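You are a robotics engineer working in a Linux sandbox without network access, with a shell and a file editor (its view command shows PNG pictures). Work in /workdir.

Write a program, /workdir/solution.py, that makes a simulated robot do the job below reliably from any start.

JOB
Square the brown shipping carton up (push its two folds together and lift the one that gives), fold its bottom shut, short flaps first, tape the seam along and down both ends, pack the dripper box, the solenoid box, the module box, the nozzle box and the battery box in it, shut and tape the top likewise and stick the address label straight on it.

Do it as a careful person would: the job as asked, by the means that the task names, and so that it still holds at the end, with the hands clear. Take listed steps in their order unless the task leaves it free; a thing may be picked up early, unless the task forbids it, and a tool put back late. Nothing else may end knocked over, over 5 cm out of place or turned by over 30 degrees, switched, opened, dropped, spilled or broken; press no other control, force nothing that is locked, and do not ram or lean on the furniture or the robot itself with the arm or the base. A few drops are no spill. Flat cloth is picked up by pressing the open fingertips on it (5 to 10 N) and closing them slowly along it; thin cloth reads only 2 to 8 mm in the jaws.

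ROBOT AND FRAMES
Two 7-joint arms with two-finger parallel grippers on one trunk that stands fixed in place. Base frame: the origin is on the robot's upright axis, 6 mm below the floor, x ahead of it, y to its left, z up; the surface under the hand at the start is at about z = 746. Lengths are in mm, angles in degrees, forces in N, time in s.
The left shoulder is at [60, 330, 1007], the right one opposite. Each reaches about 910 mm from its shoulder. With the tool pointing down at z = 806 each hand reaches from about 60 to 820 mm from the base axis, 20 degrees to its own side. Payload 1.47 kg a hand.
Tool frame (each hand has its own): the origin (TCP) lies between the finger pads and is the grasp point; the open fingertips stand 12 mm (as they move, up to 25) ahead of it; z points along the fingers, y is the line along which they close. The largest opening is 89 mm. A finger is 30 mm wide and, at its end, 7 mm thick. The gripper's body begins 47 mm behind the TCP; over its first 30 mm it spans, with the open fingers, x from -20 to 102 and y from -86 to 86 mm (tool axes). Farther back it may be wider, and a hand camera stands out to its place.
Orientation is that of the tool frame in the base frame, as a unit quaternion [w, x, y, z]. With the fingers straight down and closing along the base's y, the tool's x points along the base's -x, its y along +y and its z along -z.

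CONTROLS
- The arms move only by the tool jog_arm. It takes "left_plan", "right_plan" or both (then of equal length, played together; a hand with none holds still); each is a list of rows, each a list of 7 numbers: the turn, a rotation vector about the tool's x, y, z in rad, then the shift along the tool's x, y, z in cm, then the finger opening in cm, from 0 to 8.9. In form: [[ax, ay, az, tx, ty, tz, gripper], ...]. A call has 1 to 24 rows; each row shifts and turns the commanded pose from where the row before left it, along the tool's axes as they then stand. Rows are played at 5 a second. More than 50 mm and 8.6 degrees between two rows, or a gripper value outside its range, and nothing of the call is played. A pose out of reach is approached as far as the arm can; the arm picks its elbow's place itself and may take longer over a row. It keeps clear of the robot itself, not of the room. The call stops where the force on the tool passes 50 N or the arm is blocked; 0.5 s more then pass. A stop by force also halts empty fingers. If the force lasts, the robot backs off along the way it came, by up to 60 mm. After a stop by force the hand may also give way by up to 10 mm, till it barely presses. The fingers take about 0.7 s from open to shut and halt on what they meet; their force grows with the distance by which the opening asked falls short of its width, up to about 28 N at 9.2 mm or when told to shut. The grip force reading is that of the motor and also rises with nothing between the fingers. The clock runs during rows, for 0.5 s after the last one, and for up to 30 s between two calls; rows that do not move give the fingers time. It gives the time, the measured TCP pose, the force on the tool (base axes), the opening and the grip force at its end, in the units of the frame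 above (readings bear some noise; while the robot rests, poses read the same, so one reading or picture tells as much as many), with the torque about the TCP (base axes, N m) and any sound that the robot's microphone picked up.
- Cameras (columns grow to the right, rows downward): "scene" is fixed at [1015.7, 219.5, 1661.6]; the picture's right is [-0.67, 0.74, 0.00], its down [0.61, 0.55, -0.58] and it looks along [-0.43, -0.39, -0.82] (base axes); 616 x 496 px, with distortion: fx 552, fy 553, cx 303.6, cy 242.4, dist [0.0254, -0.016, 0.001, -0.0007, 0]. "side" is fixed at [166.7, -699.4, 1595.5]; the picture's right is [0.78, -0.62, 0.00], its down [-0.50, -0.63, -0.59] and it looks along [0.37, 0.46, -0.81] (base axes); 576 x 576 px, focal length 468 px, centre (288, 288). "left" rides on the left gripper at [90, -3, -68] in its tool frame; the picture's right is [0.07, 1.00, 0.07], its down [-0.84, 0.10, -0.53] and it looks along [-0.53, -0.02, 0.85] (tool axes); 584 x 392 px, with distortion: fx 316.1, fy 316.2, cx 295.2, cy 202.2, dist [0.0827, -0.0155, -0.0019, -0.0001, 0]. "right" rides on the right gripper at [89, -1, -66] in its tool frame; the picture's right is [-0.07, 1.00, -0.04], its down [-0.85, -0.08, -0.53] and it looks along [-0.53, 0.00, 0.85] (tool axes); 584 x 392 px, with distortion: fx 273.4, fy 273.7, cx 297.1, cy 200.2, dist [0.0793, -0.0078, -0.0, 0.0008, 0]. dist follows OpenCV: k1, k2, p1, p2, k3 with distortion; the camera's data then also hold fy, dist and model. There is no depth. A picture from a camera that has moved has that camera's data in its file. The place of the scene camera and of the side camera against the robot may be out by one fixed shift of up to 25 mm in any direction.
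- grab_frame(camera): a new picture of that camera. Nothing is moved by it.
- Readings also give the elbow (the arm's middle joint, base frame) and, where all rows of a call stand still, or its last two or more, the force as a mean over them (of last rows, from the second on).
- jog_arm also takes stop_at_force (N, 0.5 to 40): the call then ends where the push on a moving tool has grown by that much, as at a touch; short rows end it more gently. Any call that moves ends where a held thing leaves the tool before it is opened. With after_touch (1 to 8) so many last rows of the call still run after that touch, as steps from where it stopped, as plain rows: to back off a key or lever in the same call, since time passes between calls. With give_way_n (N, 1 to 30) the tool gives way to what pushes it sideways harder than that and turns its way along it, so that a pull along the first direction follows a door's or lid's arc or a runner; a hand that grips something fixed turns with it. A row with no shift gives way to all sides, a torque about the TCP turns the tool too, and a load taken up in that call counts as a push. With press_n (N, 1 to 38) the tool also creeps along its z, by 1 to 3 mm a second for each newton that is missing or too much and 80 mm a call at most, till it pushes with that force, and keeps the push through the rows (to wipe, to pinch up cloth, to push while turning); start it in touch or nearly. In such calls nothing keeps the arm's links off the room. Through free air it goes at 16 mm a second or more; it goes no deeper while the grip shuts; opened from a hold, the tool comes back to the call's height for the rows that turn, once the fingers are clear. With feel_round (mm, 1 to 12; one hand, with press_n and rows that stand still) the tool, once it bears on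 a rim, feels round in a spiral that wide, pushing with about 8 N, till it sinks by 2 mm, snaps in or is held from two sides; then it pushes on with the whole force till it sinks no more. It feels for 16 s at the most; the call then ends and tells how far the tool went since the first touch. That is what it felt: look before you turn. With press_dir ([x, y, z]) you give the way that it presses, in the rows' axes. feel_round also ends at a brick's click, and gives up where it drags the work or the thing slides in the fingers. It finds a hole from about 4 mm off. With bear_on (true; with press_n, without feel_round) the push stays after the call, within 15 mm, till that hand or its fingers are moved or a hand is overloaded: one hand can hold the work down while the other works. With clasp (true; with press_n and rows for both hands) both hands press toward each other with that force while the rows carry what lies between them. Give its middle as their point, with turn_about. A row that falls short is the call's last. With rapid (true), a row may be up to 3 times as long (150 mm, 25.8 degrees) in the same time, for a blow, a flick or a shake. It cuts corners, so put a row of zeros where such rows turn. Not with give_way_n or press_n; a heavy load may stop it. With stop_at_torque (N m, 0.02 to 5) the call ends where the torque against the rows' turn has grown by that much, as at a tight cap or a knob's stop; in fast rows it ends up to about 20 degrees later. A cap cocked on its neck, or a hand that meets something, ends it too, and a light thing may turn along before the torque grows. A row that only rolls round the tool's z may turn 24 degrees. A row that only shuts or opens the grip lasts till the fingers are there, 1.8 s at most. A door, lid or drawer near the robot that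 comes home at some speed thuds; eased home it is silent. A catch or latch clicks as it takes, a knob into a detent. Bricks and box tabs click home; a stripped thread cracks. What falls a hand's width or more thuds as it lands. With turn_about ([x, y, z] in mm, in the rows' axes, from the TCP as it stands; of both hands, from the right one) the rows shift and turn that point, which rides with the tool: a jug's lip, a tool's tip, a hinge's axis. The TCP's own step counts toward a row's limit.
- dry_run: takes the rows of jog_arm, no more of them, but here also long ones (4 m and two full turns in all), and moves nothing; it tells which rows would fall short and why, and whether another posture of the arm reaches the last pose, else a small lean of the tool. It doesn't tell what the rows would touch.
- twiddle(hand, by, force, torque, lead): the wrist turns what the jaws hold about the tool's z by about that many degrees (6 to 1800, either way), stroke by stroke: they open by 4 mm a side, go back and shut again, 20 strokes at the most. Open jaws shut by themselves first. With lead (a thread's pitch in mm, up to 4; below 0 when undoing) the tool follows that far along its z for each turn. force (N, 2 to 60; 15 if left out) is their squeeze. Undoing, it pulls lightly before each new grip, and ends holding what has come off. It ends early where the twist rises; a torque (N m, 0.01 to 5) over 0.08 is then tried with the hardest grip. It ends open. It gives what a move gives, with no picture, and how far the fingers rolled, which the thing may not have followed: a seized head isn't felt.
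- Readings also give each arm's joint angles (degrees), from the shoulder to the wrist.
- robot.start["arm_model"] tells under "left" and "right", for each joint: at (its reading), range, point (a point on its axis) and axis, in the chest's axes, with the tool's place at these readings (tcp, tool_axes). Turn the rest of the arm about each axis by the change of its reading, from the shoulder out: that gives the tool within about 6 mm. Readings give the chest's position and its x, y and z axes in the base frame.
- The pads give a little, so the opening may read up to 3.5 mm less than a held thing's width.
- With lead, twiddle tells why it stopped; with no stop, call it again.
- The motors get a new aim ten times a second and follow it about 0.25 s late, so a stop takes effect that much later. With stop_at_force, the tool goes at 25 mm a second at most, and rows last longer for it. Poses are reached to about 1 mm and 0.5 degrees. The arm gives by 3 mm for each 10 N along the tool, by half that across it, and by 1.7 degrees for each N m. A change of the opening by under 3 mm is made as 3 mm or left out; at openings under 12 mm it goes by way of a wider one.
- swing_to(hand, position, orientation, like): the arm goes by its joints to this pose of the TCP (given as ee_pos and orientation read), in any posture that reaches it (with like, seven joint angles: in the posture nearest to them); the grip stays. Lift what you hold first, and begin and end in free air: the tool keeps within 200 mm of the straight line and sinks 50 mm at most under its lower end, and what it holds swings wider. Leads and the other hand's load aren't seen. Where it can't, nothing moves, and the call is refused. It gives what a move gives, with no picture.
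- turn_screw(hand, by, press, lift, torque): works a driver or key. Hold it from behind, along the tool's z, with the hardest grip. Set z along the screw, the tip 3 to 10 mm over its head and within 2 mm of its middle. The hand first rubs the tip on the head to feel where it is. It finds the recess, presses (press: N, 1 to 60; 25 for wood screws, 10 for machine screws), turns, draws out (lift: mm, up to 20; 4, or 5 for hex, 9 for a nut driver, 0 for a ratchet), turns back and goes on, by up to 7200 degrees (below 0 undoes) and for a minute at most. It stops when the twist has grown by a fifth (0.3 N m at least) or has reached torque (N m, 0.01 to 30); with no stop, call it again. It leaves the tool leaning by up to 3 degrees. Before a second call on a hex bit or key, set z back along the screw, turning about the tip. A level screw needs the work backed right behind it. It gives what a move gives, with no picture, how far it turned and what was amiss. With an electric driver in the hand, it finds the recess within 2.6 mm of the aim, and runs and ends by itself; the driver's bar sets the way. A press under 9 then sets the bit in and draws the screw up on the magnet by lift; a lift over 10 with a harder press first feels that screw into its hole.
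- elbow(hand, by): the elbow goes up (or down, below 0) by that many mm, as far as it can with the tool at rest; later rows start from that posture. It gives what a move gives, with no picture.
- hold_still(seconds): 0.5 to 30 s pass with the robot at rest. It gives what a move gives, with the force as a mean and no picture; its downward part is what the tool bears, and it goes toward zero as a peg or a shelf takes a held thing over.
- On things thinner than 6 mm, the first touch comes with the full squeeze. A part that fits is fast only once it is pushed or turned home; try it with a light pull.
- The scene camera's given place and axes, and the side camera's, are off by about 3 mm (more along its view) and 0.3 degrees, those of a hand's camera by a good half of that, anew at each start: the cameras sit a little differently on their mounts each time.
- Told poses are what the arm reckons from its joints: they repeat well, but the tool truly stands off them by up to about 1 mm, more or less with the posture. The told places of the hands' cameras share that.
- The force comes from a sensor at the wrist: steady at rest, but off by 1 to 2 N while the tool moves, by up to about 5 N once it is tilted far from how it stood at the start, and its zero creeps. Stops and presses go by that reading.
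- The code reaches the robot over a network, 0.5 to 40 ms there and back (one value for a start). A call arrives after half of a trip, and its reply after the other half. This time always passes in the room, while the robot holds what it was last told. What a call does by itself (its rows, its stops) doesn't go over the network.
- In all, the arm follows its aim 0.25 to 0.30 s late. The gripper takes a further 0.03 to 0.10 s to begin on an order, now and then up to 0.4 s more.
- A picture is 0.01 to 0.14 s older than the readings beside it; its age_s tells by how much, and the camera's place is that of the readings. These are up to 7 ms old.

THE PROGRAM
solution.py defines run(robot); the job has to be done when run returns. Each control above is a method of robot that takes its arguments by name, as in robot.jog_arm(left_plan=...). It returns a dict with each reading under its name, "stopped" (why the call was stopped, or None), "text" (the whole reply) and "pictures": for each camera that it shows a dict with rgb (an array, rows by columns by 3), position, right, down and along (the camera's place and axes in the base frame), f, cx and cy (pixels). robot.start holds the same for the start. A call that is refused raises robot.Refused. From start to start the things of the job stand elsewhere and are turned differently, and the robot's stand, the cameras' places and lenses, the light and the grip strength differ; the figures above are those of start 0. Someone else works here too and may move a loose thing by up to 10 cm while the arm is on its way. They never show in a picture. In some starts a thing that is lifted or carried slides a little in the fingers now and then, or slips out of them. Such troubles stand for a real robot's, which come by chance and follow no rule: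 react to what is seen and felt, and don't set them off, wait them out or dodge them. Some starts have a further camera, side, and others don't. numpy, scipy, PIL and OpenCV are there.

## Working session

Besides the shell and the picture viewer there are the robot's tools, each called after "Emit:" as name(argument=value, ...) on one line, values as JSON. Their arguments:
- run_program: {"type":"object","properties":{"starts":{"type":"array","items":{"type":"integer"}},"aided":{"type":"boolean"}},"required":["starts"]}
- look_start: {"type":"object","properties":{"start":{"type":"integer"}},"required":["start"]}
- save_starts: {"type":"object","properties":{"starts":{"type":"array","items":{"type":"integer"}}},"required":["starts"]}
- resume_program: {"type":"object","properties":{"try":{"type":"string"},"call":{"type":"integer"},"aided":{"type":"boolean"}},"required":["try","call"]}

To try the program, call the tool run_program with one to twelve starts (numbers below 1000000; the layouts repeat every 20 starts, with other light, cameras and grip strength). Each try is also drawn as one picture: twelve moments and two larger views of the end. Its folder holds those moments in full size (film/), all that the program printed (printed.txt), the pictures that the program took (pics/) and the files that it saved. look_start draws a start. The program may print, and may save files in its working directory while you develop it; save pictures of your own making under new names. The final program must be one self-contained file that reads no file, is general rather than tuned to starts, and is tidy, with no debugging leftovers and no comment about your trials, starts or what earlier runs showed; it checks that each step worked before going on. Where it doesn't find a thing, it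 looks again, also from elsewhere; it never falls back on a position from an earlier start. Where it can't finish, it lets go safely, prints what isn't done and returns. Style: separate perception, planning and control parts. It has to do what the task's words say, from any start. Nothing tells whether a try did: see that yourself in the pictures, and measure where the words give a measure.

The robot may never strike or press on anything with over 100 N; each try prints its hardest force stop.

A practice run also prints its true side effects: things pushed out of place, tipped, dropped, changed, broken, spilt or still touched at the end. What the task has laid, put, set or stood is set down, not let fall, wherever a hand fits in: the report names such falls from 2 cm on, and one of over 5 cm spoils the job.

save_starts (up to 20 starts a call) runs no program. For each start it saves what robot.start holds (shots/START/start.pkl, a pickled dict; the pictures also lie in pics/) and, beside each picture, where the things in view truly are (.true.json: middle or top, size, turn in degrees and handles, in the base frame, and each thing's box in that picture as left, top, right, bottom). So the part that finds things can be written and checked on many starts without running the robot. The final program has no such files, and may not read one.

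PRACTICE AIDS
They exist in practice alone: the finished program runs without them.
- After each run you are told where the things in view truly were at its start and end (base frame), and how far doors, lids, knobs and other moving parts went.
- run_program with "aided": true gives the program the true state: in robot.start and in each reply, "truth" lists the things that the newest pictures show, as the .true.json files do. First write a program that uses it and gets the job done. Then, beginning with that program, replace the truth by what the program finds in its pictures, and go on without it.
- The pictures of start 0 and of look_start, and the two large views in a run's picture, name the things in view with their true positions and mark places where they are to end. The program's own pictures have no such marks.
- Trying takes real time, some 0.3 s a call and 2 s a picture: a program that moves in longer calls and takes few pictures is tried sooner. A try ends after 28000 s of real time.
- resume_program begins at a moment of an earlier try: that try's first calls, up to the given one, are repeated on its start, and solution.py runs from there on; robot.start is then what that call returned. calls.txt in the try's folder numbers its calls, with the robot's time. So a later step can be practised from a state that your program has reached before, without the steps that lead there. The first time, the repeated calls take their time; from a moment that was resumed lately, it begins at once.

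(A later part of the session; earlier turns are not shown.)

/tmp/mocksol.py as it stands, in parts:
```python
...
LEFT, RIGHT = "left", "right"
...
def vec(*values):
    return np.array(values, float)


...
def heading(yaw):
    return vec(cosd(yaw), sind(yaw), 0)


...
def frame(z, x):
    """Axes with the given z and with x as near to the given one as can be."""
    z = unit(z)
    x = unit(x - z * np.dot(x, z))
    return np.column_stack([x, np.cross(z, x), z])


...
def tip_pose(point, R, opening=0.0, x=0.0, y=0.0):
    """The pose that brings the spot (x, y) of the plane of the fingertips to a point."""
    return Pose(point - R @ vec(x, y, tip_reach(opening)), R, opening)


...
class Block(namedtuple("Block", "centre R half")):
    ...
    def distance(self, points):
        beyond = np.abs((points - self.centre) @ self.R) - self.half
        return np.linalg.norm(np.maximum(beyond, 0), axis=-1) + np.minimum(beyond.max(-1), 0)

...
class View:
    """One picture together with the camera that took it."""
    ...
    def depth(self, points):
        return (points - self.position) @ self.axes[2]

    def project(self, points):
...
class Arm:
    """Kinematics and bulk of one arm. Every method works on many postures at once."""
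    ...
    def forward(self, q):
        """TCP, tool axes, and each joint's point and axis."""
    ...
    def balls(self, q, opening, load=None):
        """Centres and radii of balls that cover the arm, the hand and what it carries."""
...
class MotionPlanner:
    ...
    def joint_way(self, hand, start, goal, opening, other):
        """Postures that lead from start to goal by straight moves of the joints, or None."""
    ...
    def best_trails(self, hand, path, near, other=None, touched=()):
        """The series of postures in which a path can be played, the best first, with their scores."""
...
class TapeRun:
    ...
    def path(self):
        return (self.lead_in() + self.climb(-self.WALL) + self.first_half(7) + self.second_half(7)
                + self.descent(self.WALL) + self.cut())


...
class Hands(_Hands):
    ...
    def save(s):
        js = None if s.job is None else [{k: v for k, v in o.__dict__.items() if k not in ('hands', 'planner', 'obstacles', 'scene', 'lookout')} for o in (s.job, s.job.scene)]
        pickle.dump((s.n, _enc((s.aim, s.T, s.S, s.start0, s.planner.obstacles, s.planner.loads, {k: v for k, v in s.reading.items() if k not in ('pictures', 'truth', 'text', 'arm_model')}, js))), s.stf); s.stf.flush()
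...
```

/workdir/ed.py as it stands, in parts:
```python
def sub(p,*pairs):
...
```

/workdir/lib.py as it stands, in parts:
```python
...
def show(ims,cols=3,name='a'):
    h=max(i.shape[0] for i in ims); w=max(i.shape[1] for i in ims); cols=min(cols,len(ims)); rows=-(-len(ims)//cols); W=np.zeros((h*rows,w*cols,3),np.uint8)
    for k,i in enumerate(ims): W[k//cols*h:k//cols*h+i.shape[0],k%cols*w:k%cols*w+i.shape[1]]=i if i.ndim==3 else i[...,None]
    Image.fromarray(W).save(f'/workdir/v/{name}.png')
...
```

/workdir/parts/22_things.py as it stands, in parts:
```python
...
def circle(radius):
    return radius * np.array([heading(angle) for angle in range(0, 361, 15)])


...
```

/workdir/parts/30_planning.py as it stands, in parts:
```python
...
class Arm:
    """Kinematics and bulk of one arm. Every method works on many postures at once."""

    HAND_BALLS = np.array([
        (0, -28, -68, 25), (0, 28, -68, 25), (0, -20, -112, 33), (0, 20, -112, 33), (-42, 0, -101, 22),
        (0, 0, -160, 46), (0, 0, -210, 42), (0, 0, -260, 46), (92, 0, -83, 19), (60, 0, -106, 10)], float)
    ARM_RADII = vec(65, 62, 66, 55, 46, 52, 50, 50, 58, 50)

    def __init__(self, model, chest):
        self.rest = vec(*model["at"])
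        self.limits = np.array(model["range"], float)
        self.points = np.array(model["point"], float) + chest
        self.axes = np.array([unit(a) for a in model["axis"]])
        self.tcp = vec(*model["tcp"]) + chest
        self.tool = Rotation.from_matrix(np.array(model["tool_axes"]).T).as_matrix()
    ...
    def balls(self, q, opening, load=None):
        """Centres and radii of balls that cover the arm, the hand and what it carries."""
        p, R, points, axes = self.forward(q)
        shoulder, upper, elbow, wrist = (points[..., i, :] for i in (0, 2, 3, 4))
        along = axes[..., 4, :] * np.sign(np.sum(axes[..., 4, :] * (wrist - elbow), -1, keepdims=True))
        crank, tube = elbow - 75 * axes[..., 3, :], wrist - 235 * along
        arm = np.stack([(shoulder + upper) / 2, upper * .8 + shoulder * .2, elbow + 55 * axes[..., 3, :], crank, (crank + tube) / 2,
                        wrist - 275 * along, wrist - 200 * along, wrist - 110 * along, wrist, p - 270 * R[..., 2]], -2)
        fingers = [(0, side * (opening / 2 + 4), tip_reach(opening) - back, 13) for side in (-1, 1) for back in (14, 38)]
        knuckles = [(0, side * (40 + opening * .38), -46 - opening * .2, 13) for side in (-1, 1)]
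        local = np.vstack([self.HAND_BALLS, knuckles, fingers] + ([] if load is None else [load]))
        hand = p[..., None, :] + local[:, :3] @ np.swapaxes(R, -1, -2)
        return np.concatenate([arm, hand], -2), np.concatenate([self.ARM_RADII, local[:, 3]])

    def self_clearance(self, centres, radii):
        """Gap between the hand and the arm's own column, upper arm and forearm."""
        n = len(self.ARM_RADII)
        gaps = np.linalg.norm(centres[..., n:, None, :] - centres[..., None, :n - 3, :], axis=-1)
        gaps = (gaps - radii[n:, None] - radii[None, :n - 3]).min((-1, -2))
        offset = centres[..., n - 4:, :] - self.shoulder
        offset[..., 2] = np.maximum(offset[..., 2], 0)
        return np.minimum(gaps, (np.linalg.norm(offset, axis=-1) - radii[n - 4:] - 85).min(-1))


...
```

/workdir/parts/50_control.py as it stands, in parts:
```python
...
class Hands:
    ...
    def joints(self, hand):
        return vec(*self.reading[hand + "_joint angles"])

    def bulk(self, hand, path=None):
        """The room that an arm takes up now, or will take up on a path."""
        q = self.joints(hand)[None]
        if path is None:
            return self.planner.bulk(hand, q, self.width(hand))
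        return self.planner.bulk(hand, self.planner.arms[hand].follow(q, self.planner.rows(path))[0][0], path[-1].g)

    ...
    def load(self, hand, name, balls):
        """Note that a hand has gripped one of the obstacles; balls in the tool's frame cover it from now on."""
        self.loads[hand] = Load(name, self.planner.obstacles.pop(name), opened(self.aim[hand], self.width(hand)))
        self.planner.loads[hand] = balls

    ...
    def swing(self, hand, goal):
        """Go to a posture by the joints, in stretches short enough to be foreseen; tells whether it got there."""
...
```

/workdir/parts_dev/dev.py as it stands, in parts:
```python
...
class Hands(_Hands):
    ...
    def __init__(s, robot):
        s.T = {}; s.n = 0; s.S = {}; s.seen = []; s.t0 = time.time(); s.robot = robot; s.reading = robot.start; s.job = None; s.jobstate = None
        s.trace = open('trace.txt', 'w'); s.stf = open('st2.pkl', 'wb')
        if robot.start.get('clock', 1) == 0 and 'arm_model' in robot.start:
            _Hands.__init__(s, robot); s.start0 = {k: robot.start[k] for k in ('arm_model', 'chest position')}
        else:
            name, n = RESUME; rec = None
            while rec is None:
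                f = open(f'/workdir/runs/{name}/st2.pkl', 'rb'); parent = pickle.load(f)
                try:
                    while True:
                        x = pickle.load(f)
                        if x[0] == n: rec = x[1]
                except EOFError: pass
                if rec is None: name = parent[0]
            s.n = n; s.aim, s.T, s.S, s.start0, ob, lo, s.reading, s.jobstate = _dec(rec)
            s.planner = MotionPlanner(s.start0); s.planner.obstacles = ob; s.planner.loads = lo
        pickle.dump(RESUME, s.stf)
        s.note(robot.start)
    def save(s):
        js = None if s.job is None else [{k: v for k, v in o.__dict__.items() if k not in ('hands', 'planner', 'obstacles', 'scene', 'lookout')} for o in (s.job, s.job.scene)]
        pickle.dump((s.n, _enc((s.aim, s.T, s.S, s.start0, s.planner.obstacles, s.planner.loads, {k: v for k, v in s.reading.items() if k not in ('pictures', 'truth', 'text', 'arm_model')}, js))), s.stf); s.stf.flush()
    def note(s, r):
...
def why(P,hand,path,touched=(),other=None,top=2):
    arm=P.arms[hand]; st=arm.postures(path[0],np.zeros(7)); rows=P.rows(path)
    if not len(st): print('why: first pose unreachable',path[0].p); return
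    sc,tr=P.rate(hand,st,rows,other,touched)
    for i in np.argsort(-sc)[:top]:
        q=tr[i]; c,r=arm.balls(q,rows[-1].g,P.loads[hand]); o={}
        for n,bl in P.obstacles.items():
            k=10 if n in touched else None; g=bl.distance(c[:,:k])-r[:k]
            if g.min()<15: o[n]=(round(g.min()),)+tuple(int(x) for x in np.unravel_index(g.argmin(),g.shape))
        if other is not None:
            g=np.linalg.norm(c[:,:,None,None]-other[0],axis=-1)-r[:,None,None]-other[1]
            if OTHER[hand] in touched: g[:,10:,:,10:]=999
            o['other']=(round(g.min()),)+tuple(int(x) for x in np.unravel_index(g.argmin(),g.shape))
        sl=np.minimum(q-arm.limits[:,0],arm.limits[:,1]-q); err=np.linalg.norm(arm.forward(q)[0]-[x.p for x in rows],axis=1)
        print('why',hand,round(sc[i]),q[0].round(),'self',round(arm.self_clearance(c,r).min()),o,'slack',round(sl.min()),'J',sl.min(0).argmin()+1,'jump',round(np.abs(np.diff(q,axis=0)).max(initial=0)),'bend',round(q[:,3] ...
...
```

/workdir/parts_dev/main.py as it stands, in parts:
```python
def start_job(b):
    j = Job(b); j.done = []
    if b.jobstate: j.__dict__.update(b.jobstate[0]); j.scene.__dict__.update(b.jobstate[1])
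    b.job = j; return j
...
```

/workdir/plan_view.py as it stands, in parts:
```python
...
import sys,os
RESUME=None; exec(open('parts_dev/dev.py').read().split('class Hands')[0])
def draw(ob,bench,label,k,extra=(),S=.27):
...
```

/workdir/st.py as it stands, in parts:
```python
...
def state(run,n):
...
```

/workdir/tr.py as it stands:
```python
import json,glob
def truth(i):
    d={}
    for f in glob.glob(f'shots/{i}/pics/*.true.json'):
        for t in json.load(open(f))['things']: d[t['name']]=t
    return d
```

```bash
cd /workdir && cat parts_dev/x9.py; cat runs/052_start48/trace.txt | cut -c1-400; cat runs/052_start48/printed.txt | cut -c1-400; ls runs/052_start48 runs/052_start48/film runs/052_start48/pics; cat runs/052_start48/calls.txt | cut -c1-300
```

```text
def main(b):
    j = start_job(b)
    P = b.planner; arm = P.arms[LEFT]
    level = P.arms[LEFT].shoulder[2] - BENCH_UNDER_SHOULDERS
    views = [b.look(hand) for hand in OTHER]
    end = bench_edge(views, level, np.arange(56, 125.), np.arange(250, 1000, 4.)); print(end)
    P.obstacles.update(wall=spanning((end.distance + 20, 3000), (-3000, 3000), (0, 3000), R=rot(Z, end.yaw)), bench=spanning((0, 3000), (-3000, 3000), (0, 860)), back=spanning((640, 3000), (-3000, 3000), (0, 1040)))
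    n, t = heading(end.yaw), heading(end.yaw - 90)
    try:
        b.approach(RIGHT, [[p] for d in (vec(-.5,1,0), vec(-.7,1,-.2), vec(-.3,1,-.1)) for r in (800, 900) for p in viewing_poses(vec(-50, 530, 1250), r, d, b.aim[RIGHT])]); b.look(RIGHT)
    except NoWay: pass
    for s, z in ((500, 1100), (250, 1350), (-250, 1250)):
        pt = n * (end.distance - 10) + t * s + Z * z
        poses = [tip_pose(pt, frame(n - Z * k + t * m, x)) for m in (0, -.7) for k in (0.3, 1, 0) for x in (t, -t, Z, -Z)]
        try: b.approach(LEFT, [[p] for p in poses])
        except NoWay: continue
        hit = b.shift(LEFT, n * 130, step=3, touch=3)
        p = b.pose(LEFT); pts = p.p + hand_points(0) @ p.R.T
        print('hit', hit, s, z, (pts @ n).max() - end.distance)
        b.shift(LEFT, -n * 80)
    b.look(RIGHT)
    D = end.distance + 58; rng = np.random.default_rng(1)
    Q = vec(0, 0, 0, 110, 0, 50, 0) + rng.uniform(-1, 1, (40000, 7)) * vec(130, 70, 130, 40, 90, 50, 140)
    C, r = arm.balls(Q, 0); G = D - C @ n - r; p, R = arm.forward(Q)[:2]
    ok = (G.min(1) > 62) & (G.min(1) < 75) & (P.clearance(LEFT, Q, 0, b.bulk(RIGHT)) > 22) & (R[:, 2, 2] < -.7) & (p[:, 0] > 300)
    for ball in (2, 2, 3, 5, 6, 8):
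        for i in np.flatnonzero(ok & (G.argmin(1) == ball))[:60]:
            ok[i] = False
            rows = P.rows([Pose(p[i], R[i], 0), Pose(p[i] + n * 200, R[i], 0)]); tr, good = arm.follow(Q[i][None], rows)
            g = D - arm.balls(tr[0], 0)[0] @ n - r; k = np.argmax(g.min(1) < -10)
            if not good[0] or k == 0 or g[k].argmin() != ball or g[k, 10:].min() < 30: continue
            way = P.joint_way(LEFT, b.joints(LEFT), Q[i], 0, b.bulk(RIGHT))
            if not way or not all(b.swing(LEFT, q) for q in way): continue
            here = b.aim[LEFT]
            for k in range(32):
                try: b.shift(LEFT, n * 7)
                except Failed as e: break
            q = b.joints(LEFT); _, _, pts, ax = arm.forward(q); el, wr = pts[3], pts[4]; al = ax[4] * np.sign(ax[4] @ (wr - el)); off = unit((wr - el) - al * ((wr - el) @ al))
            print('ball', ball, k, q, 'n', (100 * vec(n @ ax[3], n @ al, n @ off)).round(), 'el', el.round(), round(D - n @ el), (D - arm.balls(q, 0)[0] @ n - r)[:10].round())
            b.look(RIGHT); b.move({LEFT: here})
            break
#1 pic left
#2 pic right
#3 t6 jog_a _run_module_as_main | r [ 214.6 -122.2 1249.2] F[-0.1  0.3 -0.2] w88.8 
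#4 pic right
#5 t9 jog_a _run_module_as_main | l [ 515.1  425.  1107.1] F[0.3 3.  0.3] w0.0 
#6 t14 jog_a _run_module_as_main | l [ 517.2  488.7 1106.1] F[0.4 2.8 0.1] w0.0 
#7 t15 jog_a _run_module_as_main | l [ 517.6  493.7 1105.9] F[ 0.4  2.  -0.1] w0.0 {'stopped': 'touch'}
#8 t16 jog_a _run_module_as_main | l [ 514.2  413.6 1106.8] F[0.4 2.8 0.2] w0.0 
#9 t21 jog_a _run_module_as_main | l [ 278.9  437.9 1356.1] F[0.3 2.4 0.3] w0.0 
#10 t27 jog_a _run_module_as_main | l [ 281.9  502.1 1354.3] F[0.3 1.9 0.3] w0.0 {'stopped': 'touch'}
#11 t28 jog_a _run_module_as_main | l [ 278.2  422.9 1354.6] F[0.4 2.4 0.4] w0.0 
#12 t31 swing _run_module_as_main | l [  78.7  353.7 1413.2] F[0.2 1.8 0.2] w0.0 
#13 t33 swing _run_module_as_main | l [  44.2  494.9 1327. ] F[ -3.4 -13.   -2.5] w7.6 {'stopped': 'stopped (left hand): the force on the tool passed its limit at 255 N (the readings are from after the stop); the commanded pose is now the measured one', 'stopped (left hand)': 'the force on the tool passed its limit at 255 N (the readings are from after the stop); the commanded pose is now the meas
Edge(yaw=np.float64(88.0), distance=np.float64(476.0))
hit True 500 1100 61.02008886679698
hit True 250 1350 65.19211759934899
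#13 {'stopped': 'stopped (left hand): the force on the tool passed its limit at 255 N (the readings are from after the stop); the commanded pose is now the measured one', 'stopped (left hand)': 'the force on the tool passed its limit at 255 N (the readin
#13 swing posture off by 52
EXC _approach:2367 > approach:1680 > <genexpr>:1680 > swing:1659 > check:1582 Failed('stopped (left hand): the force on the tool passed its limit at 255 N (the readings are from after the stop); the commanded pose is now the measured one')
#13 end, real 31s cpu 4s
runs/052_start48:
calls.txt
film
film.png
p0001_left.pkl
p0002_right.pkl
p0004_right.pkl
pics
printed.txt
solution.py
st2.pkl
trace.txt

runs/052_start48/film:
00_0s.png
01_6s.png
02_6s.png
03_14s.png
04_14s.png
05_21s.png
06_21s.png
07_27s.png
08_27s.png
09_33s.png
10_33s.png
11_33s.png

runs/052_start48/pics:
000_left.json
000_left.png
000_right.json
000_right.png
000_scene.json
000_scene.png
000_side.json
000_side.png
001_left.json
001_left.png
002_right.json
002_right.png
005_right.json
005_right.png
1 0.0 s grab_frame
2 0.1 s grab_frame
3 5.8 s jog_arm
4 5.8 s grab_frame
5 8.8 s jog_arm
6 13.8 s jog_arm
7 15.1 s jog_arm
8 16.0 s jog_arm
9 21.4 s jog_arm
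10 26.6 s jog_arm
11 27.5 s jog_arm
12 31.3 s swing_to
13 33.0 s swing_to
```

View /workdir/runs/052_start48/film.png

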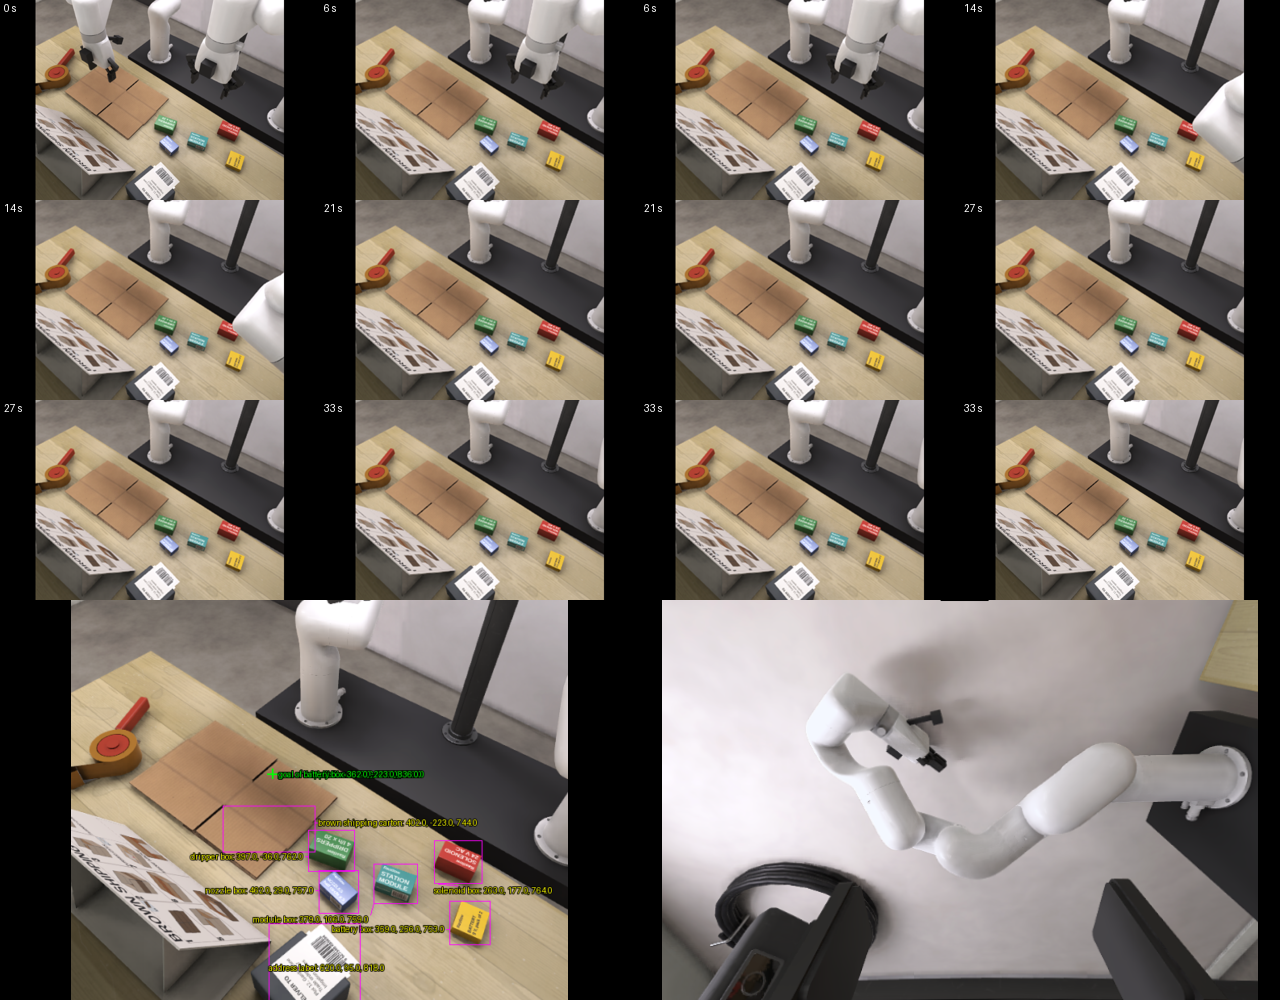

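View /workdir/runs/052_start48/pics/005_right.png

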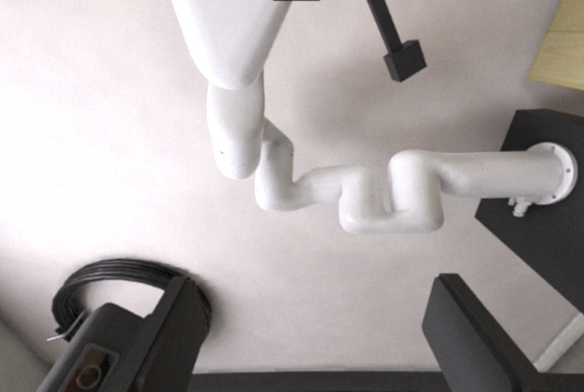

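```bash
cd /workdir && cat st.py && cat > /tmp/a.py <<'E'
import sys; sys.path.insert(0,'/workdir')
from st import *
b,sc=state('052_start48',11)
P=b.planner; arm=P.arms[LEFT]
q11=b.joints(LEFT); print(q11)
n,t=heading(88),heading(-2); pt=n*466+t*-250+Z*1250
poses=[tip_pose(pt, frame(n - Z * k + t * m, x)) for m in (0, -.7) for k in (0.3, 1, 0) for x in (t, -t, Z, -Z)]
other=b.bulk(RIGHT)
done=False
for p in poses:
    for trail in P.best_trails(LEFT,[p],q11,other)[0][:4]:
        way=P.joint_way(LEFT,q11,trail[0],0,other)
        if way: print('way',way); done=True; break
    if done: break
q12=state('052_start48',12)[0].joints(LEFT); q13=state('052_start48',13)[0].joints(LEFT)
print(q12,q13)
for g in way:
    print('frac',np.round((q12-q11)/(g-q11),2), np.round((q13-q12)/(g-q12),2))
c,r=arm.balls(q13,0); print((476+62-c@n-r).round())
E
python3 /tmp/a.py
```

```text
from plan_view import *
from plan_view import _dec
def state(run,n):
    f=open(f'runs/{run}/st2.pkl','rb'); pickle.load(f); rec=None
    try:
        while True:
            x=pickle.load(f)
            if x[0]==n: rec=x[1]
    except EOFError: pass
    aim,T,S,s0,ob,lo,rd,js=_dec(rec); P=MotionPlanner(s0); P.obstacles=ob; P.loads=lo; c=Scene(P); c.__dict__.update(js[1])
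    h=object.__new__(Hands); h.reading=rd; h.planner=P; h.aim=aim; h.T=T; return h,c
if __name__=='__main__':
    h,c=state(sys.argv[1],int(sys.argv[2]))
    for hd in OTHER:
        C,r,_=h.bulk(hd); C=C[0]; D,s,_=h.bulk(OTHER[hd]); g=np.linalg.norm(C[:,None]-D[0],axis=-1)-r[:,None]-s
        print(hd,h.joints(hd),'elbow',C[2],'wrist',C[6],'self',round(h.planner.arms[hd].self_clearance(C,r)),'other',round(g.min()),{n:(round((b.distance(C)-r).min()),int((b.distance(C)-r).argmin())) for n,b in c.obstacles.items() if (b.distance(C)-r).min()<100})
[ 30.5 -12.2  -2.4  94.6 -75.4 150.5  -0.1]
way [array([  2.2, -28.4,  29.1,  91.6, -81.7, 168.4, -40.4]), array([  7.5, -88.9,  20.3,  98.7, -78.7, 155. , -71.5])]
[  0.2 -29.   29.9  91.6 -80.7 167.3 -40.7] [-37.3 -36.9   6.4  98.7 -51.  139.7 -76.9]
frac [1.1 1.  1.  1.  0.8 0.9 1. ] [ -18.5  -12.2   29.4 -170.6  -30.1  -24.9 -118.9]
frac [ 1.3  0.2  1.4 -0.7  1.6  3.8  0.6] [-5.1  0.1  2.4  1.  15.   2.2  1.2]
[197. 233. 184. 303. 267. 236. 203. 161. 101.  41.   2.  57.  10.  49.  36.  25.  38.  44.  43.  55.  -2.  77.  23.  27.  31.  35.]
```

```bash
cd /workdir && grep -H "posture off\|REFUSED" runs/*/printed.txt | cut -c1-260; echo; cat runs/*/trace.txt | grep -c " swing "; tail -8 runs/051_start48/trace.txt | cut -c1-420; grep -h -B1 "forearm\|elbow" runs/04[5-9]*/trace.txt runs/050*/trace.txt | cut -c1-330
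```

```text
runs/017_start36/printed.txt:#22 swing posture off by 4
runs/031_start2/printed.txt:#12 swing posture off by 5
runs/031_start2/printed.txt:#34 swing posture off by 6
runs/033_start2/printed.txt:#12 swing posture off by 5
runs/033_start2/printed.txt:#33 swing posture off by 7
runs/033_start2/printed.txt:#34 swing posture off by 4
runs/040_start2/printed.txt:#339 swing posture off by 5
runs/049_start45/printed.txt:#44 stand cart; #84 fold botto; #88 swing posture off by 4
runs/049_start45/printed.txt:#97 REFUSED swing_to it found no way there; nothing moved
runs/049_start45/printed.txt:#98 REFUSED swing_to it found no way there; nothing moved
runs/049_start45/printed.txt:#99 REFUSED swing_to it found no way there; nothing moved
runs/049_start45/printed.txt:#100 REFUSED swing_to it found no way there; nothing moved
runs/050_start45/printed.txt:#108 REFUSED swing_to it found no way there; nothing moved
runs/050_start45/printed.txt:#110 REFUSED swing_to it found no way there; nothing moved
runs/051_start46/printed.txt:#45 swing posture off by 5
runs/052_start48/printed.txt:#13 swing posture off by 52

125
#190 t376 jog_a bring_in.shift | l [ 472.3 -244.6  830.1] F[-0.2 -0.1 -0.6] w54.8 
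#191 t377 jog_a bring_in.move | l [ 472.9 -245.6 1002.7] F[ 0.1 -0.1  0.1] w54.8 
#192 t379 jog_a picture._approach | l [ 435.7 -151.2 1114.1] F[-0.5 -0.2 -1.4] w88.8 
#193 t379 jog_a picture._approach | l [ 435.8 -149.2 1118.3] F[-0.4  0.  -0.4] w88.8 
#194 pic left
#195 t385 jog_a pack.reach | l [ 409.4  413.1 1095.2] F[ 0.3  0.6 -0.3] w88.8 {'stopped': 'stopped in row 14 (left hand): the arm was blocked; the commanded pose is now the measured one', 'the left forearm leant on something, up to 58 N': ''}
#196 t386 jog_a clear_hands.withdraw | l [ 409.3  413.2 1096. ] F[ 0.3  0.7 -0.3] w88.8 
#197 t386 jog_a clear_hands.withdraw | r [ 411.6 -450.5 1098.5] F[0.2 0.1 0.5] w59.2 
#28 t47 jog_a drag.play | l [514.1 -17.9 866. ] F[ 0.1 -0.1  0. ] w0.0 | r [ 476.9 -233.4  866.4] F[ 0.1 -0.1  0. ] w0.0 
#29 t51 jog_a drag.park | l [ 446.4  283.8 1014.2] F[ 0.1 -0.1 -0.2] w0.0 {'stopped': 'stopped in row 10 (left hand): the arm was blocked; the commanded pose is now the measured one', 'the left forearm leant on something, up to 30 N': ''}
--
#35 t56 jog_a _run_module_as_main | l [ 444.   294.  1018.7] F[ 0.1 -0.2  0.1] w0.0 
#36 t57 jog_a _run_module_as_main | l [ 441.8  300.1 1022.6] F[ 0.1 -0.3  0. ] w0.0 {'the left forearm leant on something, up to 29 N': ''}
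```

```bash
cd /workdir && sed -n 1,60p parts/20_perception.py && cat lib.py | head -40 && cat > /tmp/a.py <<'E'
import sys; sys.path.insert(0,'/workdir')
from st import *
import pickle
pic=pickle.load(open('runs/052_start48/p0004_right.pkl','rb'))[0]
print({k:v for k,v in pic.items() if k!='rgb'})
n=heading(88)
for px in ((55,300),(130,260),(210,300),(130,300),(300,373),(200,373),(440,373)):
    K=np.array([[pic['f'],0,pic['cx']],[0,pic.get('fy',pic['f']),pic['cy']],[0,0,1]])
    u=cv2.undistortPoints(np.array([[px]],float),K,np.array(pic.get('dist',[0]*5),float))[0,0]
    d=vec(*pic['right'])*u[0]+vec(*pic['down'])*u[1]+vec(*pic['along']); o=vec(*pic['position'])
    print(px,[ (o+d*(D-o@n)/(d@n)).round() for D in (538,490)])
b,sc=state('051_start48',195); arm=b.planner.arms[LEFT]; q=b.joints(LEFT); print(q)
_,_,pts,ax=arm.forward(q); print(pts,ax.round(2).tolist()); c,r=arm.balls(q,89); print(c[:10],(538-c@n-r).round())
E
python3 /tmp/a.py
```

```text
# ======================================================================================
# PERCEPTION
# ======================================================================================

def sample_pixels(image, pixels):
    flat = pixels.astype(np.float32).reshape(-1, 2)
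    values = cv2.remap(image, np.pad(flat, ((0, -len(flat) % 1024), (0, 0))).reshape(-1, 1024, 2), None, cv2.INTER_LINEAR)
    return values.reshape((-1,) + image.shape[2:])[:len(flat)].reshape(pixels.shape[:-1] + image.shape[2:])


class View:
    """One picture together with the camera that took it."""

    def __init__(self, picture):
        self.rgb = np.asarray(picture["rgb"])
        self.position = vec(*picture["position"])
        self.axes = np.array([picture["right"], picture["down"], picture["along"]], float)
        self.K = np.array([[picture["f"], 0, picture["cx"]],
                           [0, picture.get("fy", picture["f"]), picture["cy"]], [0, 0, 1.]])
        self.distortion = vec(*picture.get("dist", np.zeros(5)))
        red, green, blue = np.log(cv2.GaussianBlur(self.rgb.astype(np.float32), (0, 0), 0.7) + 8).transpose(2, 0, 1)
        self.tones = np.dstack([(red + green + blue) / 3, red - green, green - blue])
        self.free = np.pad(np.ones((self.rgb.shape[0] - 4, self.rgb.shape[1] - 4), np.float32), 2)
        self.masks = None

    def depth(self, points):
        return (points - self.position) @ self.axes[2]

    def project(self, points):
        local = (np.asarray(points, float) - self.position) @ self.axes.T
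        depth = np.maximum(local[..., 2], 1e-3)
        x, y = local[..., 0] / depth, local[..., 1] / depth
        r2 = np.minimum(x * x + y * y, 2.5)
        k1, k2, p1, p2, k3 = self.distortion
        gain = 1 + r2 * (k1 + r2 * (k2 + r2 * k3))
        x, y = np.clip(x, -9, 9), np.clip(y, -9, 9)
        return np.stack([self.K[0, 0] * (x * gain + 2 * p1 * x * y + p2 * (r2 + 2 * x * x)) + self.K[0, 2],
                         self.K[1, 1] * (y * gain + p1 * (r2 + 2 * y * y) + 2 * p2 * x * y) + self.K[1, 2]], -1)

    def rays(self, pixels):
        flat = cv2.undistortPoints(np.asarray(pixels, float).reshape(-1, 1, 2), self.K, self.distortion).reshape(-1, 2)
        return np.column_stack([flat, np.ones(len(flat))]) @ self.axes

    def on_level(self, pixels, z):
        rays = self.rays(pixels)
        return self.position + rays * ((z - self.position[2]) / rays[:, 2:])

    def sample(self, points, image):
        """An image of the picture's size at an array of points."""
        return sample_pixels(image, self.project(points))

    def sees(self, points):
        return self.sample(points, self.free) > 0.99

    def cover(self, blocks):
        """Mark what some blocks hide."""
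        for block in blocks:
            points = block._replace(half=block.half + 2).points(25)
            points = points[self.depth(points) > 25]
            if len(points) > 2:
import glob, pickle
exec(''.join(open(f).read() for f in sorted(glob.glob('/workdir/parts/*.py'))))
np.set_printoptions(precision=1, suppress=True, linewidth=200)
def start(k): return pickle.load(open(f'/workdir/shots/{k}/start.pkl','rb'))
from PIL import Image
def pic(run,n,cam): 
    x=pickle.load(open(glob.glob(f'/workdir/runs/{run:03d}_*/p{n:04d}_{cam}.pkl')[0],'rb')); return View(x[0]),x[1],x[2]
def ortho(v,O,a,b,ra,rb,res=.25,grid=20):
    A=np.arange(*ra,res); B=np.arange(*rb,res)
    im=v.sample(O+A[None,:,None]*a+B[:,None,None]*b,v.rgb).copy()
    if grid:
        o=im.copy()
        for x in range(math.ceil(ra[0]/grid)*grid,int(ra[1]),grid): k=int((x-ra[0])/res); cv2.line(o,(k,0),(k,len(B)),(0,255,255),1); cv2.putText(im,str(x),(k+2,12),0,.4,(255,255,0)); cv2.putText(o,str(x),(k+2,12),0,.4,(255,255,0))
        for x in range(math.ceil(rb[0]/grid)*grid,int(rb[1]),grid): k=int((x-rb[0])/res); cv2.line(o,(0,k),(len(A),k),(0,255,255),1); cv2.putText(im,str(x),(2,k-2),0,.4,(255,255,0)); cv2.putText(o,str(x),(2,k-2),0,.4,(255,255,0))
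        im=(im*.7+o*.3).astype(np.uint8)
    return im
def show(ims,cols=3,name='a'):
    h=max(i.shape[0] for i in ims); w=max(i.shape[1] for i in ims); cols=min(cols,len(ims)); rows=-(-len(ims)//cols); W=np.zeros((h*rows,w*cols,3),np.uint8)
    for k,i in enumerate(ims): W[k//cols*h:k//cols*h+i.shape[0],k%cols*w:k%cols*w+i.shape[1]]=i if i.ndim==3 else i[...,None]
    Image.fromarray(W).save(f'/workdir/v/{name}.png')
def pics(d,tag=None):
    o=[]
    for f in sorted(glob.glob(f'/workdir/runs/{d}/p[0-9]*.pkl')):
        x=pickle.load(open(f,'rb'))
        if tag and tag not in x[4]: continue
        v=View(x[0]); v.free=np.unpackbits(x[3])[:v.free.size].reshape(v.free.shape).astype(np.float32); v.truth={t['name'].replace('brown shipping carton ','').replace('brown shipping ',''):t for t in x[2] or []}; v.poses={h:Pose(*p[2]) for h,p in x[1].items()}; v.file=f; v.tag=x[4]; o.append(v)
    return o
from types import SimpleNamespace as NS
from tr import truth as _truth
def truth(k): return {n.replace('brown shipping carton ','').replace('brown shipping ',''):t for n,t in _truth(k).items()}
def sviews(k):
    s=start(k); h=Hands(NS(start=s)); return [h.view(s['pictures'][c]) for c in OTHER]
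def tblock(t): return Block(vec(*t['centre']),rot(Z,t['yaw']),vec(*t['size'])/2)
{'position': array([ 302.7, -184.4, 1254.5]), 'right': array([-0., -0., -1.]), 'down': array([-0.9, -0.5,  0. ]), 'along': array([-0.5,  0.9,  0. ]), 'f': 261.8, 'cx': 292.7, 'cy': 197.1, 'fy': 261.1, 'dist': array([ 0.1, -0. , -0. , -0. ,  0. ]), 'model': 'radial', 'age_s': 0.024}
(55, 300) [array([-556.,  558., 2207.]), array([-498.,  508., 2143.])]
(130, 260) [array([-354.,  551., 1855.]), array([-310.,  501., 1814.])]
(210, 300) [array([-585.,  559., 1609.]), array([-526.,  509., 1585.])]
(130, 300) [array([-571.,  558., 1925.]), array([-512.,  508., 1880.])]
(300, 373) [array([-1162.,   579.,  1245.]), array([-1064.,   527.,  1245.])]
(200, 373) [array([-1142.,   578.,  1755.]), array([-1044.,   527.,  1722.])]
(440, 373) [array([-1160.,   579.,   535.]), array([-1062.,   527.,   583.])]
[  17.3  -47.1  -24.4  138.9  -17.1   61.9 -129.3]
[[  60.   330.  1007.1]
 [  60.   330.  1007.1]
 [-145.   393.8 1206.6]
 [-107.4  404.8 1241.6]
 [ 240.2  419.3 1289.7]
 [ 240.2  419.3 1289.7]
 [ 348.8  415.9 1231.7]] [[0.0, 0.0, -1.0], [0.3, 0.95, 0.0], [0.7, -0.22, -0.68], [0.0, 0.95, -0.3], [-1.0, 0.03, 0.07], [0.03, 1.0, -0.01], [-0.4, 0.02, 0.91]]
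[[ -42.5  361.9 1106.8]
 [-104.   381.1 1166.7]
 [-107.3  457.3 1225. ]
 [-107.6  333.4 1264.3]
 [ -50.8  379.4 1285.7]
 [ -34.   426.5 1310.2]
 [  40.8  424.6 1304.6]
 [ 130.5  422.2 1297.9]
 [ 240.2  419.3 1289.7]
 [ 300.3  418.2 1341.6]] [113.  99.  19. 154. 115.  61.  62.  62.  53.  60. 103.  68.  90.  65.  56.  64.  68.  64. 163. 147. 144.  52. 128. 128.  68.  68.]
```

```bash
cd /workdir && grep -l "forearm" runs/*/trace.txt runs/*/printed.txt; cat > /tmp/a.py <<'E'
import sys,re; sys.path.insert(0,'/workdir')
from st import *
for f in sorted(glob.glob('runs/0[45]*/trace.txt')):
  for l in open(f):
    if 'leant on' in l:
        k=int(l.split()[0][1:]); run=f.split('/')[1]
        try: b,sc=state(run,k)
        except Exception as e: print(run,k,'x'); continue
        arm=b.planner.arms[LEFT]; q=b.joints(LEFT); W=b.planner.obstacles['wall']; n=W.R[:,0]
        _,_,pts,ax=arm.forward(q); print(run,k,q,'wall',(W.centre@n-W.half[0]).round(),'\n  dist',W.distance(pts).round(),'n.ax',(ax@n).round(2).tolist(), l[l.find('the left'):][:60].strip())
E
python3 /tmp/a.py; python3 - <<'E'
from PIL import Image
im=Image.open('/workdir/runs/052_start48/film.png').crop((760,640,1200,920)).resize((1320,840),Image.LANCZOS); im.save('/workdir/v/a.png')
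E
```

```text
runs/039_start2/trace.txt
runs/045_start43/trace.txt
runs/048_start43/trace.txt
runs/051_start48/trace.txt
runs/013_start16/printed.txt
runs/039_start2/printed.txt
runs/045_start43/printed.txt
runs/048_start43/printed.txt
runs/051_start48/printed.txt
045_start43 29 [-114.2   34.5  128.   128.5  -20.2   70.8 -130. ] wall 590.0 
  dist [275. 275. 115. 130. 308. 308. 365.] n.ax [0.0, -0.25, -0.55, 0.78, 0.58, 0.82, 0.15] the left forearm leant on something, up to 30 N': ''}
048_start43 36 [-115.5   36.7  128.5  127.8  -21.8   73.7 -130.9] wall 590.0 
  dist [275. 275. 107. 121. 293. 293. 349.] n.ax [0.0, -0.27, -0.58, 0.77, 0.57, 0.82, 0.14] the left forearm leant on something, up to 29 N': ''}
051_start48 195 [  17.3  -47.1  -24.4  138.9  -17.1   61.9 -129.3] wall 534.0 
  dist [202. 202. 145. 133. 107. 107. 106.] n.ax [0.0, 0.96, -0.19, 0.95, -0.01, 1.0, 0.01] the left forearm leant on something, up to 58 N': ''}
```

View /workdir/v/a.png

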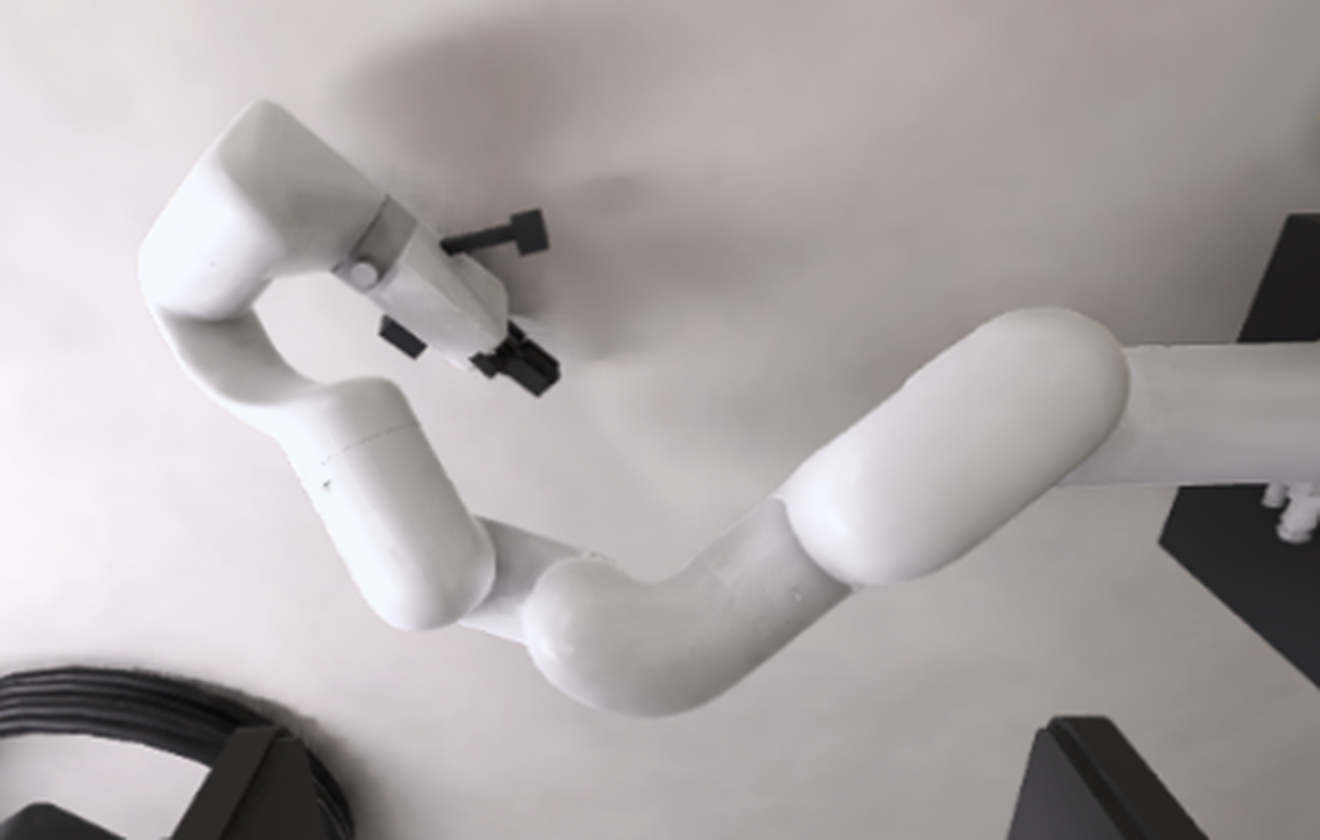

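```bash
cd /workdir && cat > /tmp/a.py <<'E'
import sys,re; sys.path.insert(0,'/workdir')
from st import *
from PIL import Image
import lib
pic=pickle.load(open('runs/052_start48/p0004_right.pkl','rb'))[0]
ims=[]
for k in (4,13):
    v=View(pic); im=v.rgb if k==4 else np.array(Image.open('/workdir/runs/052_start48/film.png').convert('RGB').crop((662,600,1258,1000)).resize((584,392),Image.LANCZOS))
    im=cv2.resize(im,None,fx=2.5,fy=2.5,interpolation=cv2.INTER_CUBIC)
    b,sc=state('052_start48',k); arm=b.planner.arms[LEFT]; q=b.joints(LEFT); c,r=arm.balls(q,0)
    for i in range(len(Arm.ARM_RADII)):
        p=v.project(c[i])*2.5; rr=r[i]/v.depth(c[i])*v.K[0,0]*2.5
        cv2.circle(im,tuple(int(x) for x in p),int(rr),(255,0,0),1); cv2.putText(im,str(i),tuple(int(x) for x in p),0,.5,(255,0,0))
    _,_,pts,ax=arm.forward(q)
    for j in (1,3,5):
        a,e=v.project(pts[j])*2.5,v.project(pts[j]+100*ax[j])*2.5; cv2.arrowedLine(im,tuple(int(x) for x in a),tuple(int(x) for x in e),(0,0,255),1)
    ims.append(im[:760,300:1400])
lib.show(ims,1)
E
python3 /tmp/a.py
```

```text
(no output)
```

View /workdir/v/a.png

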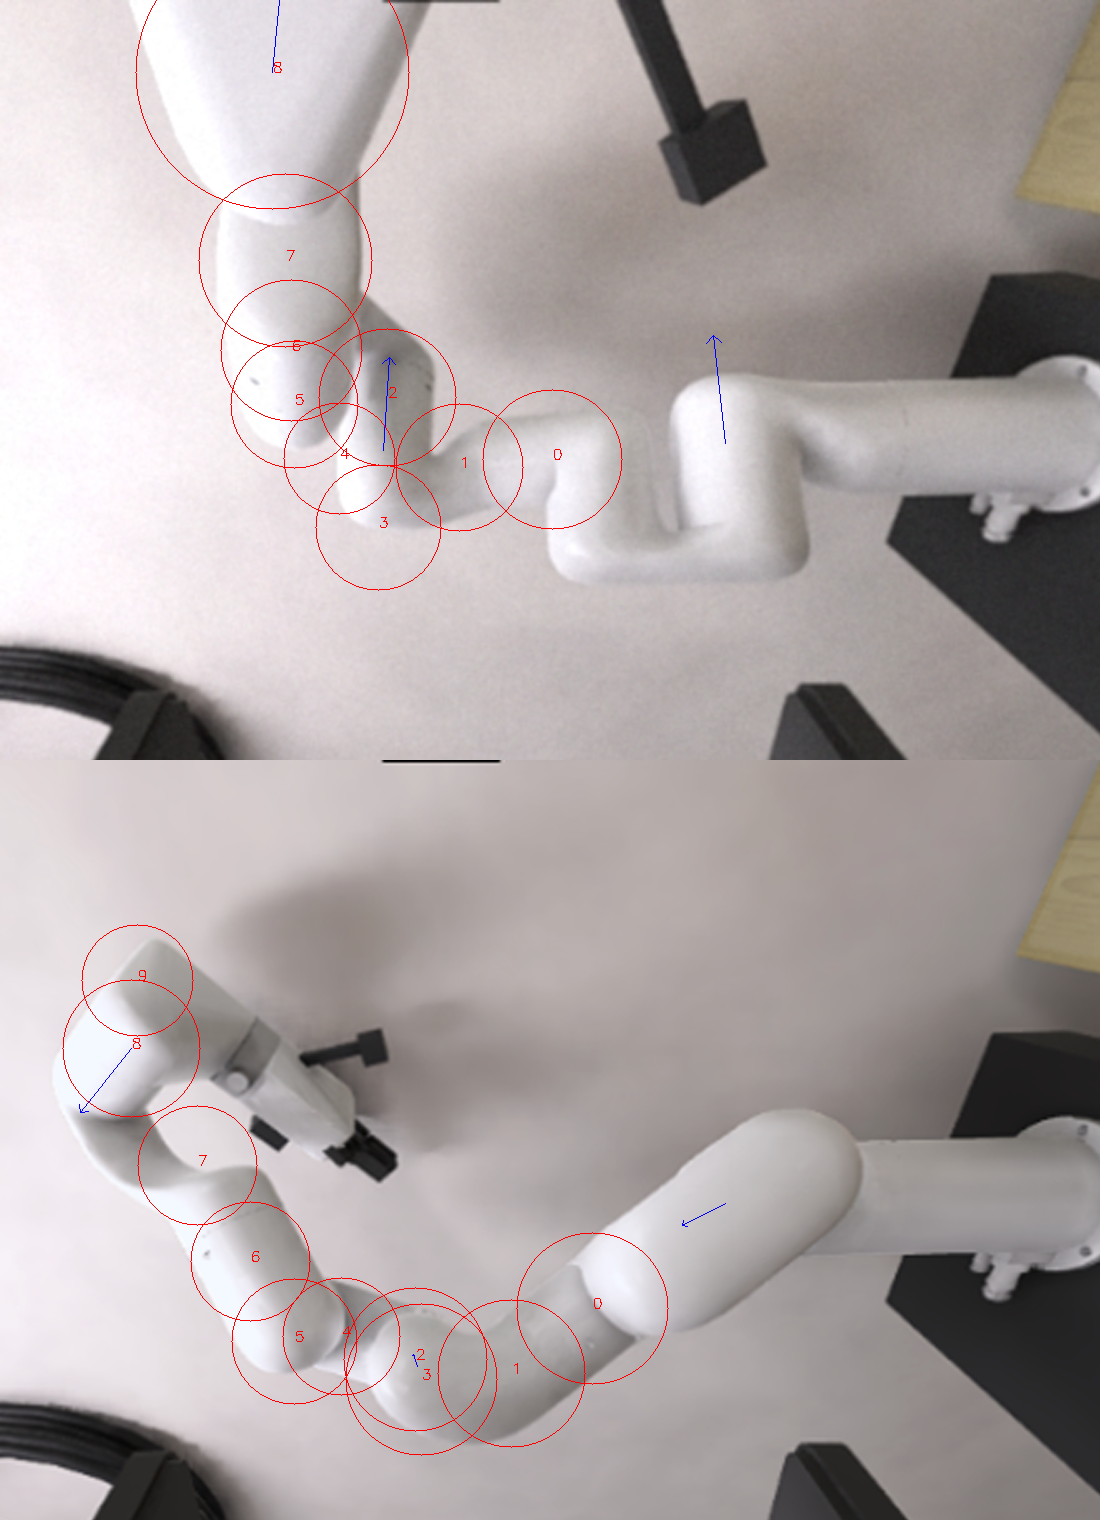

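```bash
cd /workdir
python3 - <<'E'
from ed import sub
sub('30',('ARM_RADII = vec(65, 62, 66, 55, 46, 52, 50, 50, 58, 50)','ARM_RADII = vec(65, 62, 65, 60, 50, 52, 50, 48, 58, 54, 50)'),
(('        crank, tube = elbow','        fingers = [('),'''        at_elbow, at_wrist = elbow + 55 * axes[..., 3, :], wrist + 55 * axes[..., 5, :]
        arm = np.stack([(shoulder + upper) / 2, upper * .8 + shoulder * .2, at_elbow, elbow - 25 * axes[..., 3, :],
                        at_elbow * .6 + (wrist - 210 * along) * .4, wrist - 275 * along, wrist - 185 * along,
                        at_wrist - 95 * along, at_wrist, wrist, p - 270 * R[..., 2]], -2)
'''),
('centres[..., None, :n - 3, :]','centres[..., None, :n - 4, :]'),('radii[None, :n - 3]','radii[None, :n - 4]'),
('centres[..., n - 4:, :] - self','centres[..., n - 5:, :] - self'),('radii[n - 4:] - 85','radii[n - 5:] - 85'))
s=open('parts_dev/dev.py').read()
s=s.replace("k=10 if n","k=11 if n").replace("g[:,10:,:,10:]","g[:,11:,:,11:]")
s=s.replace("s.planner.obstacles = ob; s.planner.loads = lo","s.planner.obstacles = ob; s.planner.loads = lo; s.loads = s.S.get('loads', {})")
s=s.replace("    def save(s):\n","    def save(s):\n        s.S['loads'] = s.loads\n")
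open('parts_dev/dev.py','w').write(s)
s=open('st.py').read().replace("h.T=T;","h.T=T; h.loads=S.get('loads',{});"); open('st.py','w').write(s)
E
cat ed.py; sed -n 62,85p parts/30_planning.py; python3 /tmp/a.py
cat > parts_dev/x10.py <<'E'
def main(b):
    j = start_job(b); arm = b.planner.arms[LEFT]
    q0 = b.joints(LEFT); g = vec(7.5, -88.9, 20.3, 98.7, -78.7, 155., -71.5)
    for t in np.arange(1, 7) / 6:
        q = q0 + (g - q0) * t
        print(b.swing(LEFT, q), q, b.joints(LEFT), b.reading['clock'])
E
./b x10 052_start48 12
```

```text
def sub(p,*pairs):
    import glob
    p=p if '/' in p else glob.glob('/workdir/parts/'+p+'*')[0]; s=open(p).read()
    for a,b in pairs:
        if isinstance(a,tuple):
            i=s.index(a[0]); j=s.index(a[1],i) if a[1] else len(s); s=s[:i]+b+s[j:]
        else:
            assert a in s,a; s=s.replace(a,b)
    open(p,'w').write(s)
        for pose in rows:
            q = q.copy()
            if good.any():
                q[good], good[good.copy()] = self.converge(q[good], pose, 5)
            trail.append(q)
        return np.stack(trail, 1), good

    def balls(self, q, opening, load=None):
        """Centres and radii of balls that cover the arm, the hand and what it carries."""
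        p, R, points, axes = self.forward(q)
        shoulder, upper, elbow, wrist = (points[..., i, :] for i in (0, 2, 3, 4))
        along = axes[..., 4, :] * np.sign(np.sum(axes[..., 4, :] * (wrist - elbow), -1, keepdims=True))
        at_elbow, at_wrist = elbow + 55 * axes[..., 3, :], wrist + 55 * axes[..., 5, :]
        arm = np.stack([(shoulder + upper) / 2, upper * .8 + shoulder * .2, at_elbow, elbow - 25 * axes[..., 3, :],
                        at_elbow * .6 + (wrist - 210 * along) * .4, wrist - 275 * along, wrist - 185 * along,
                        at_wrist - 95 * along, at_wrist, wrist, p - 270 * R[..., 2]], -2)
        fingers = [(0, side * (opening / 2 + 4), tip_reach(opening) - back, 13) for side in (-1, 1) for back in (14, 38)]
        knuckles = [(0, side * (40 + opening * .38), -46 - opening * .2, 13) for side in (-1, 1)]
        local = np.vstack([self.HAND_BALLS, knuckles, fingers] + ([] if load is None else [load]))
        hand = p[..., None, :] + local[:, :3] @ np.swapaxes(R, -1, -2)
        return np.concatenate([arm, hand], -2), np.concatenate([self.ARM_RADII, local[:, 3]])

    def self_clearance(self, centres, radii):
        """Gap between the hand and the arm's own column, upper arm and forearm."""
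```

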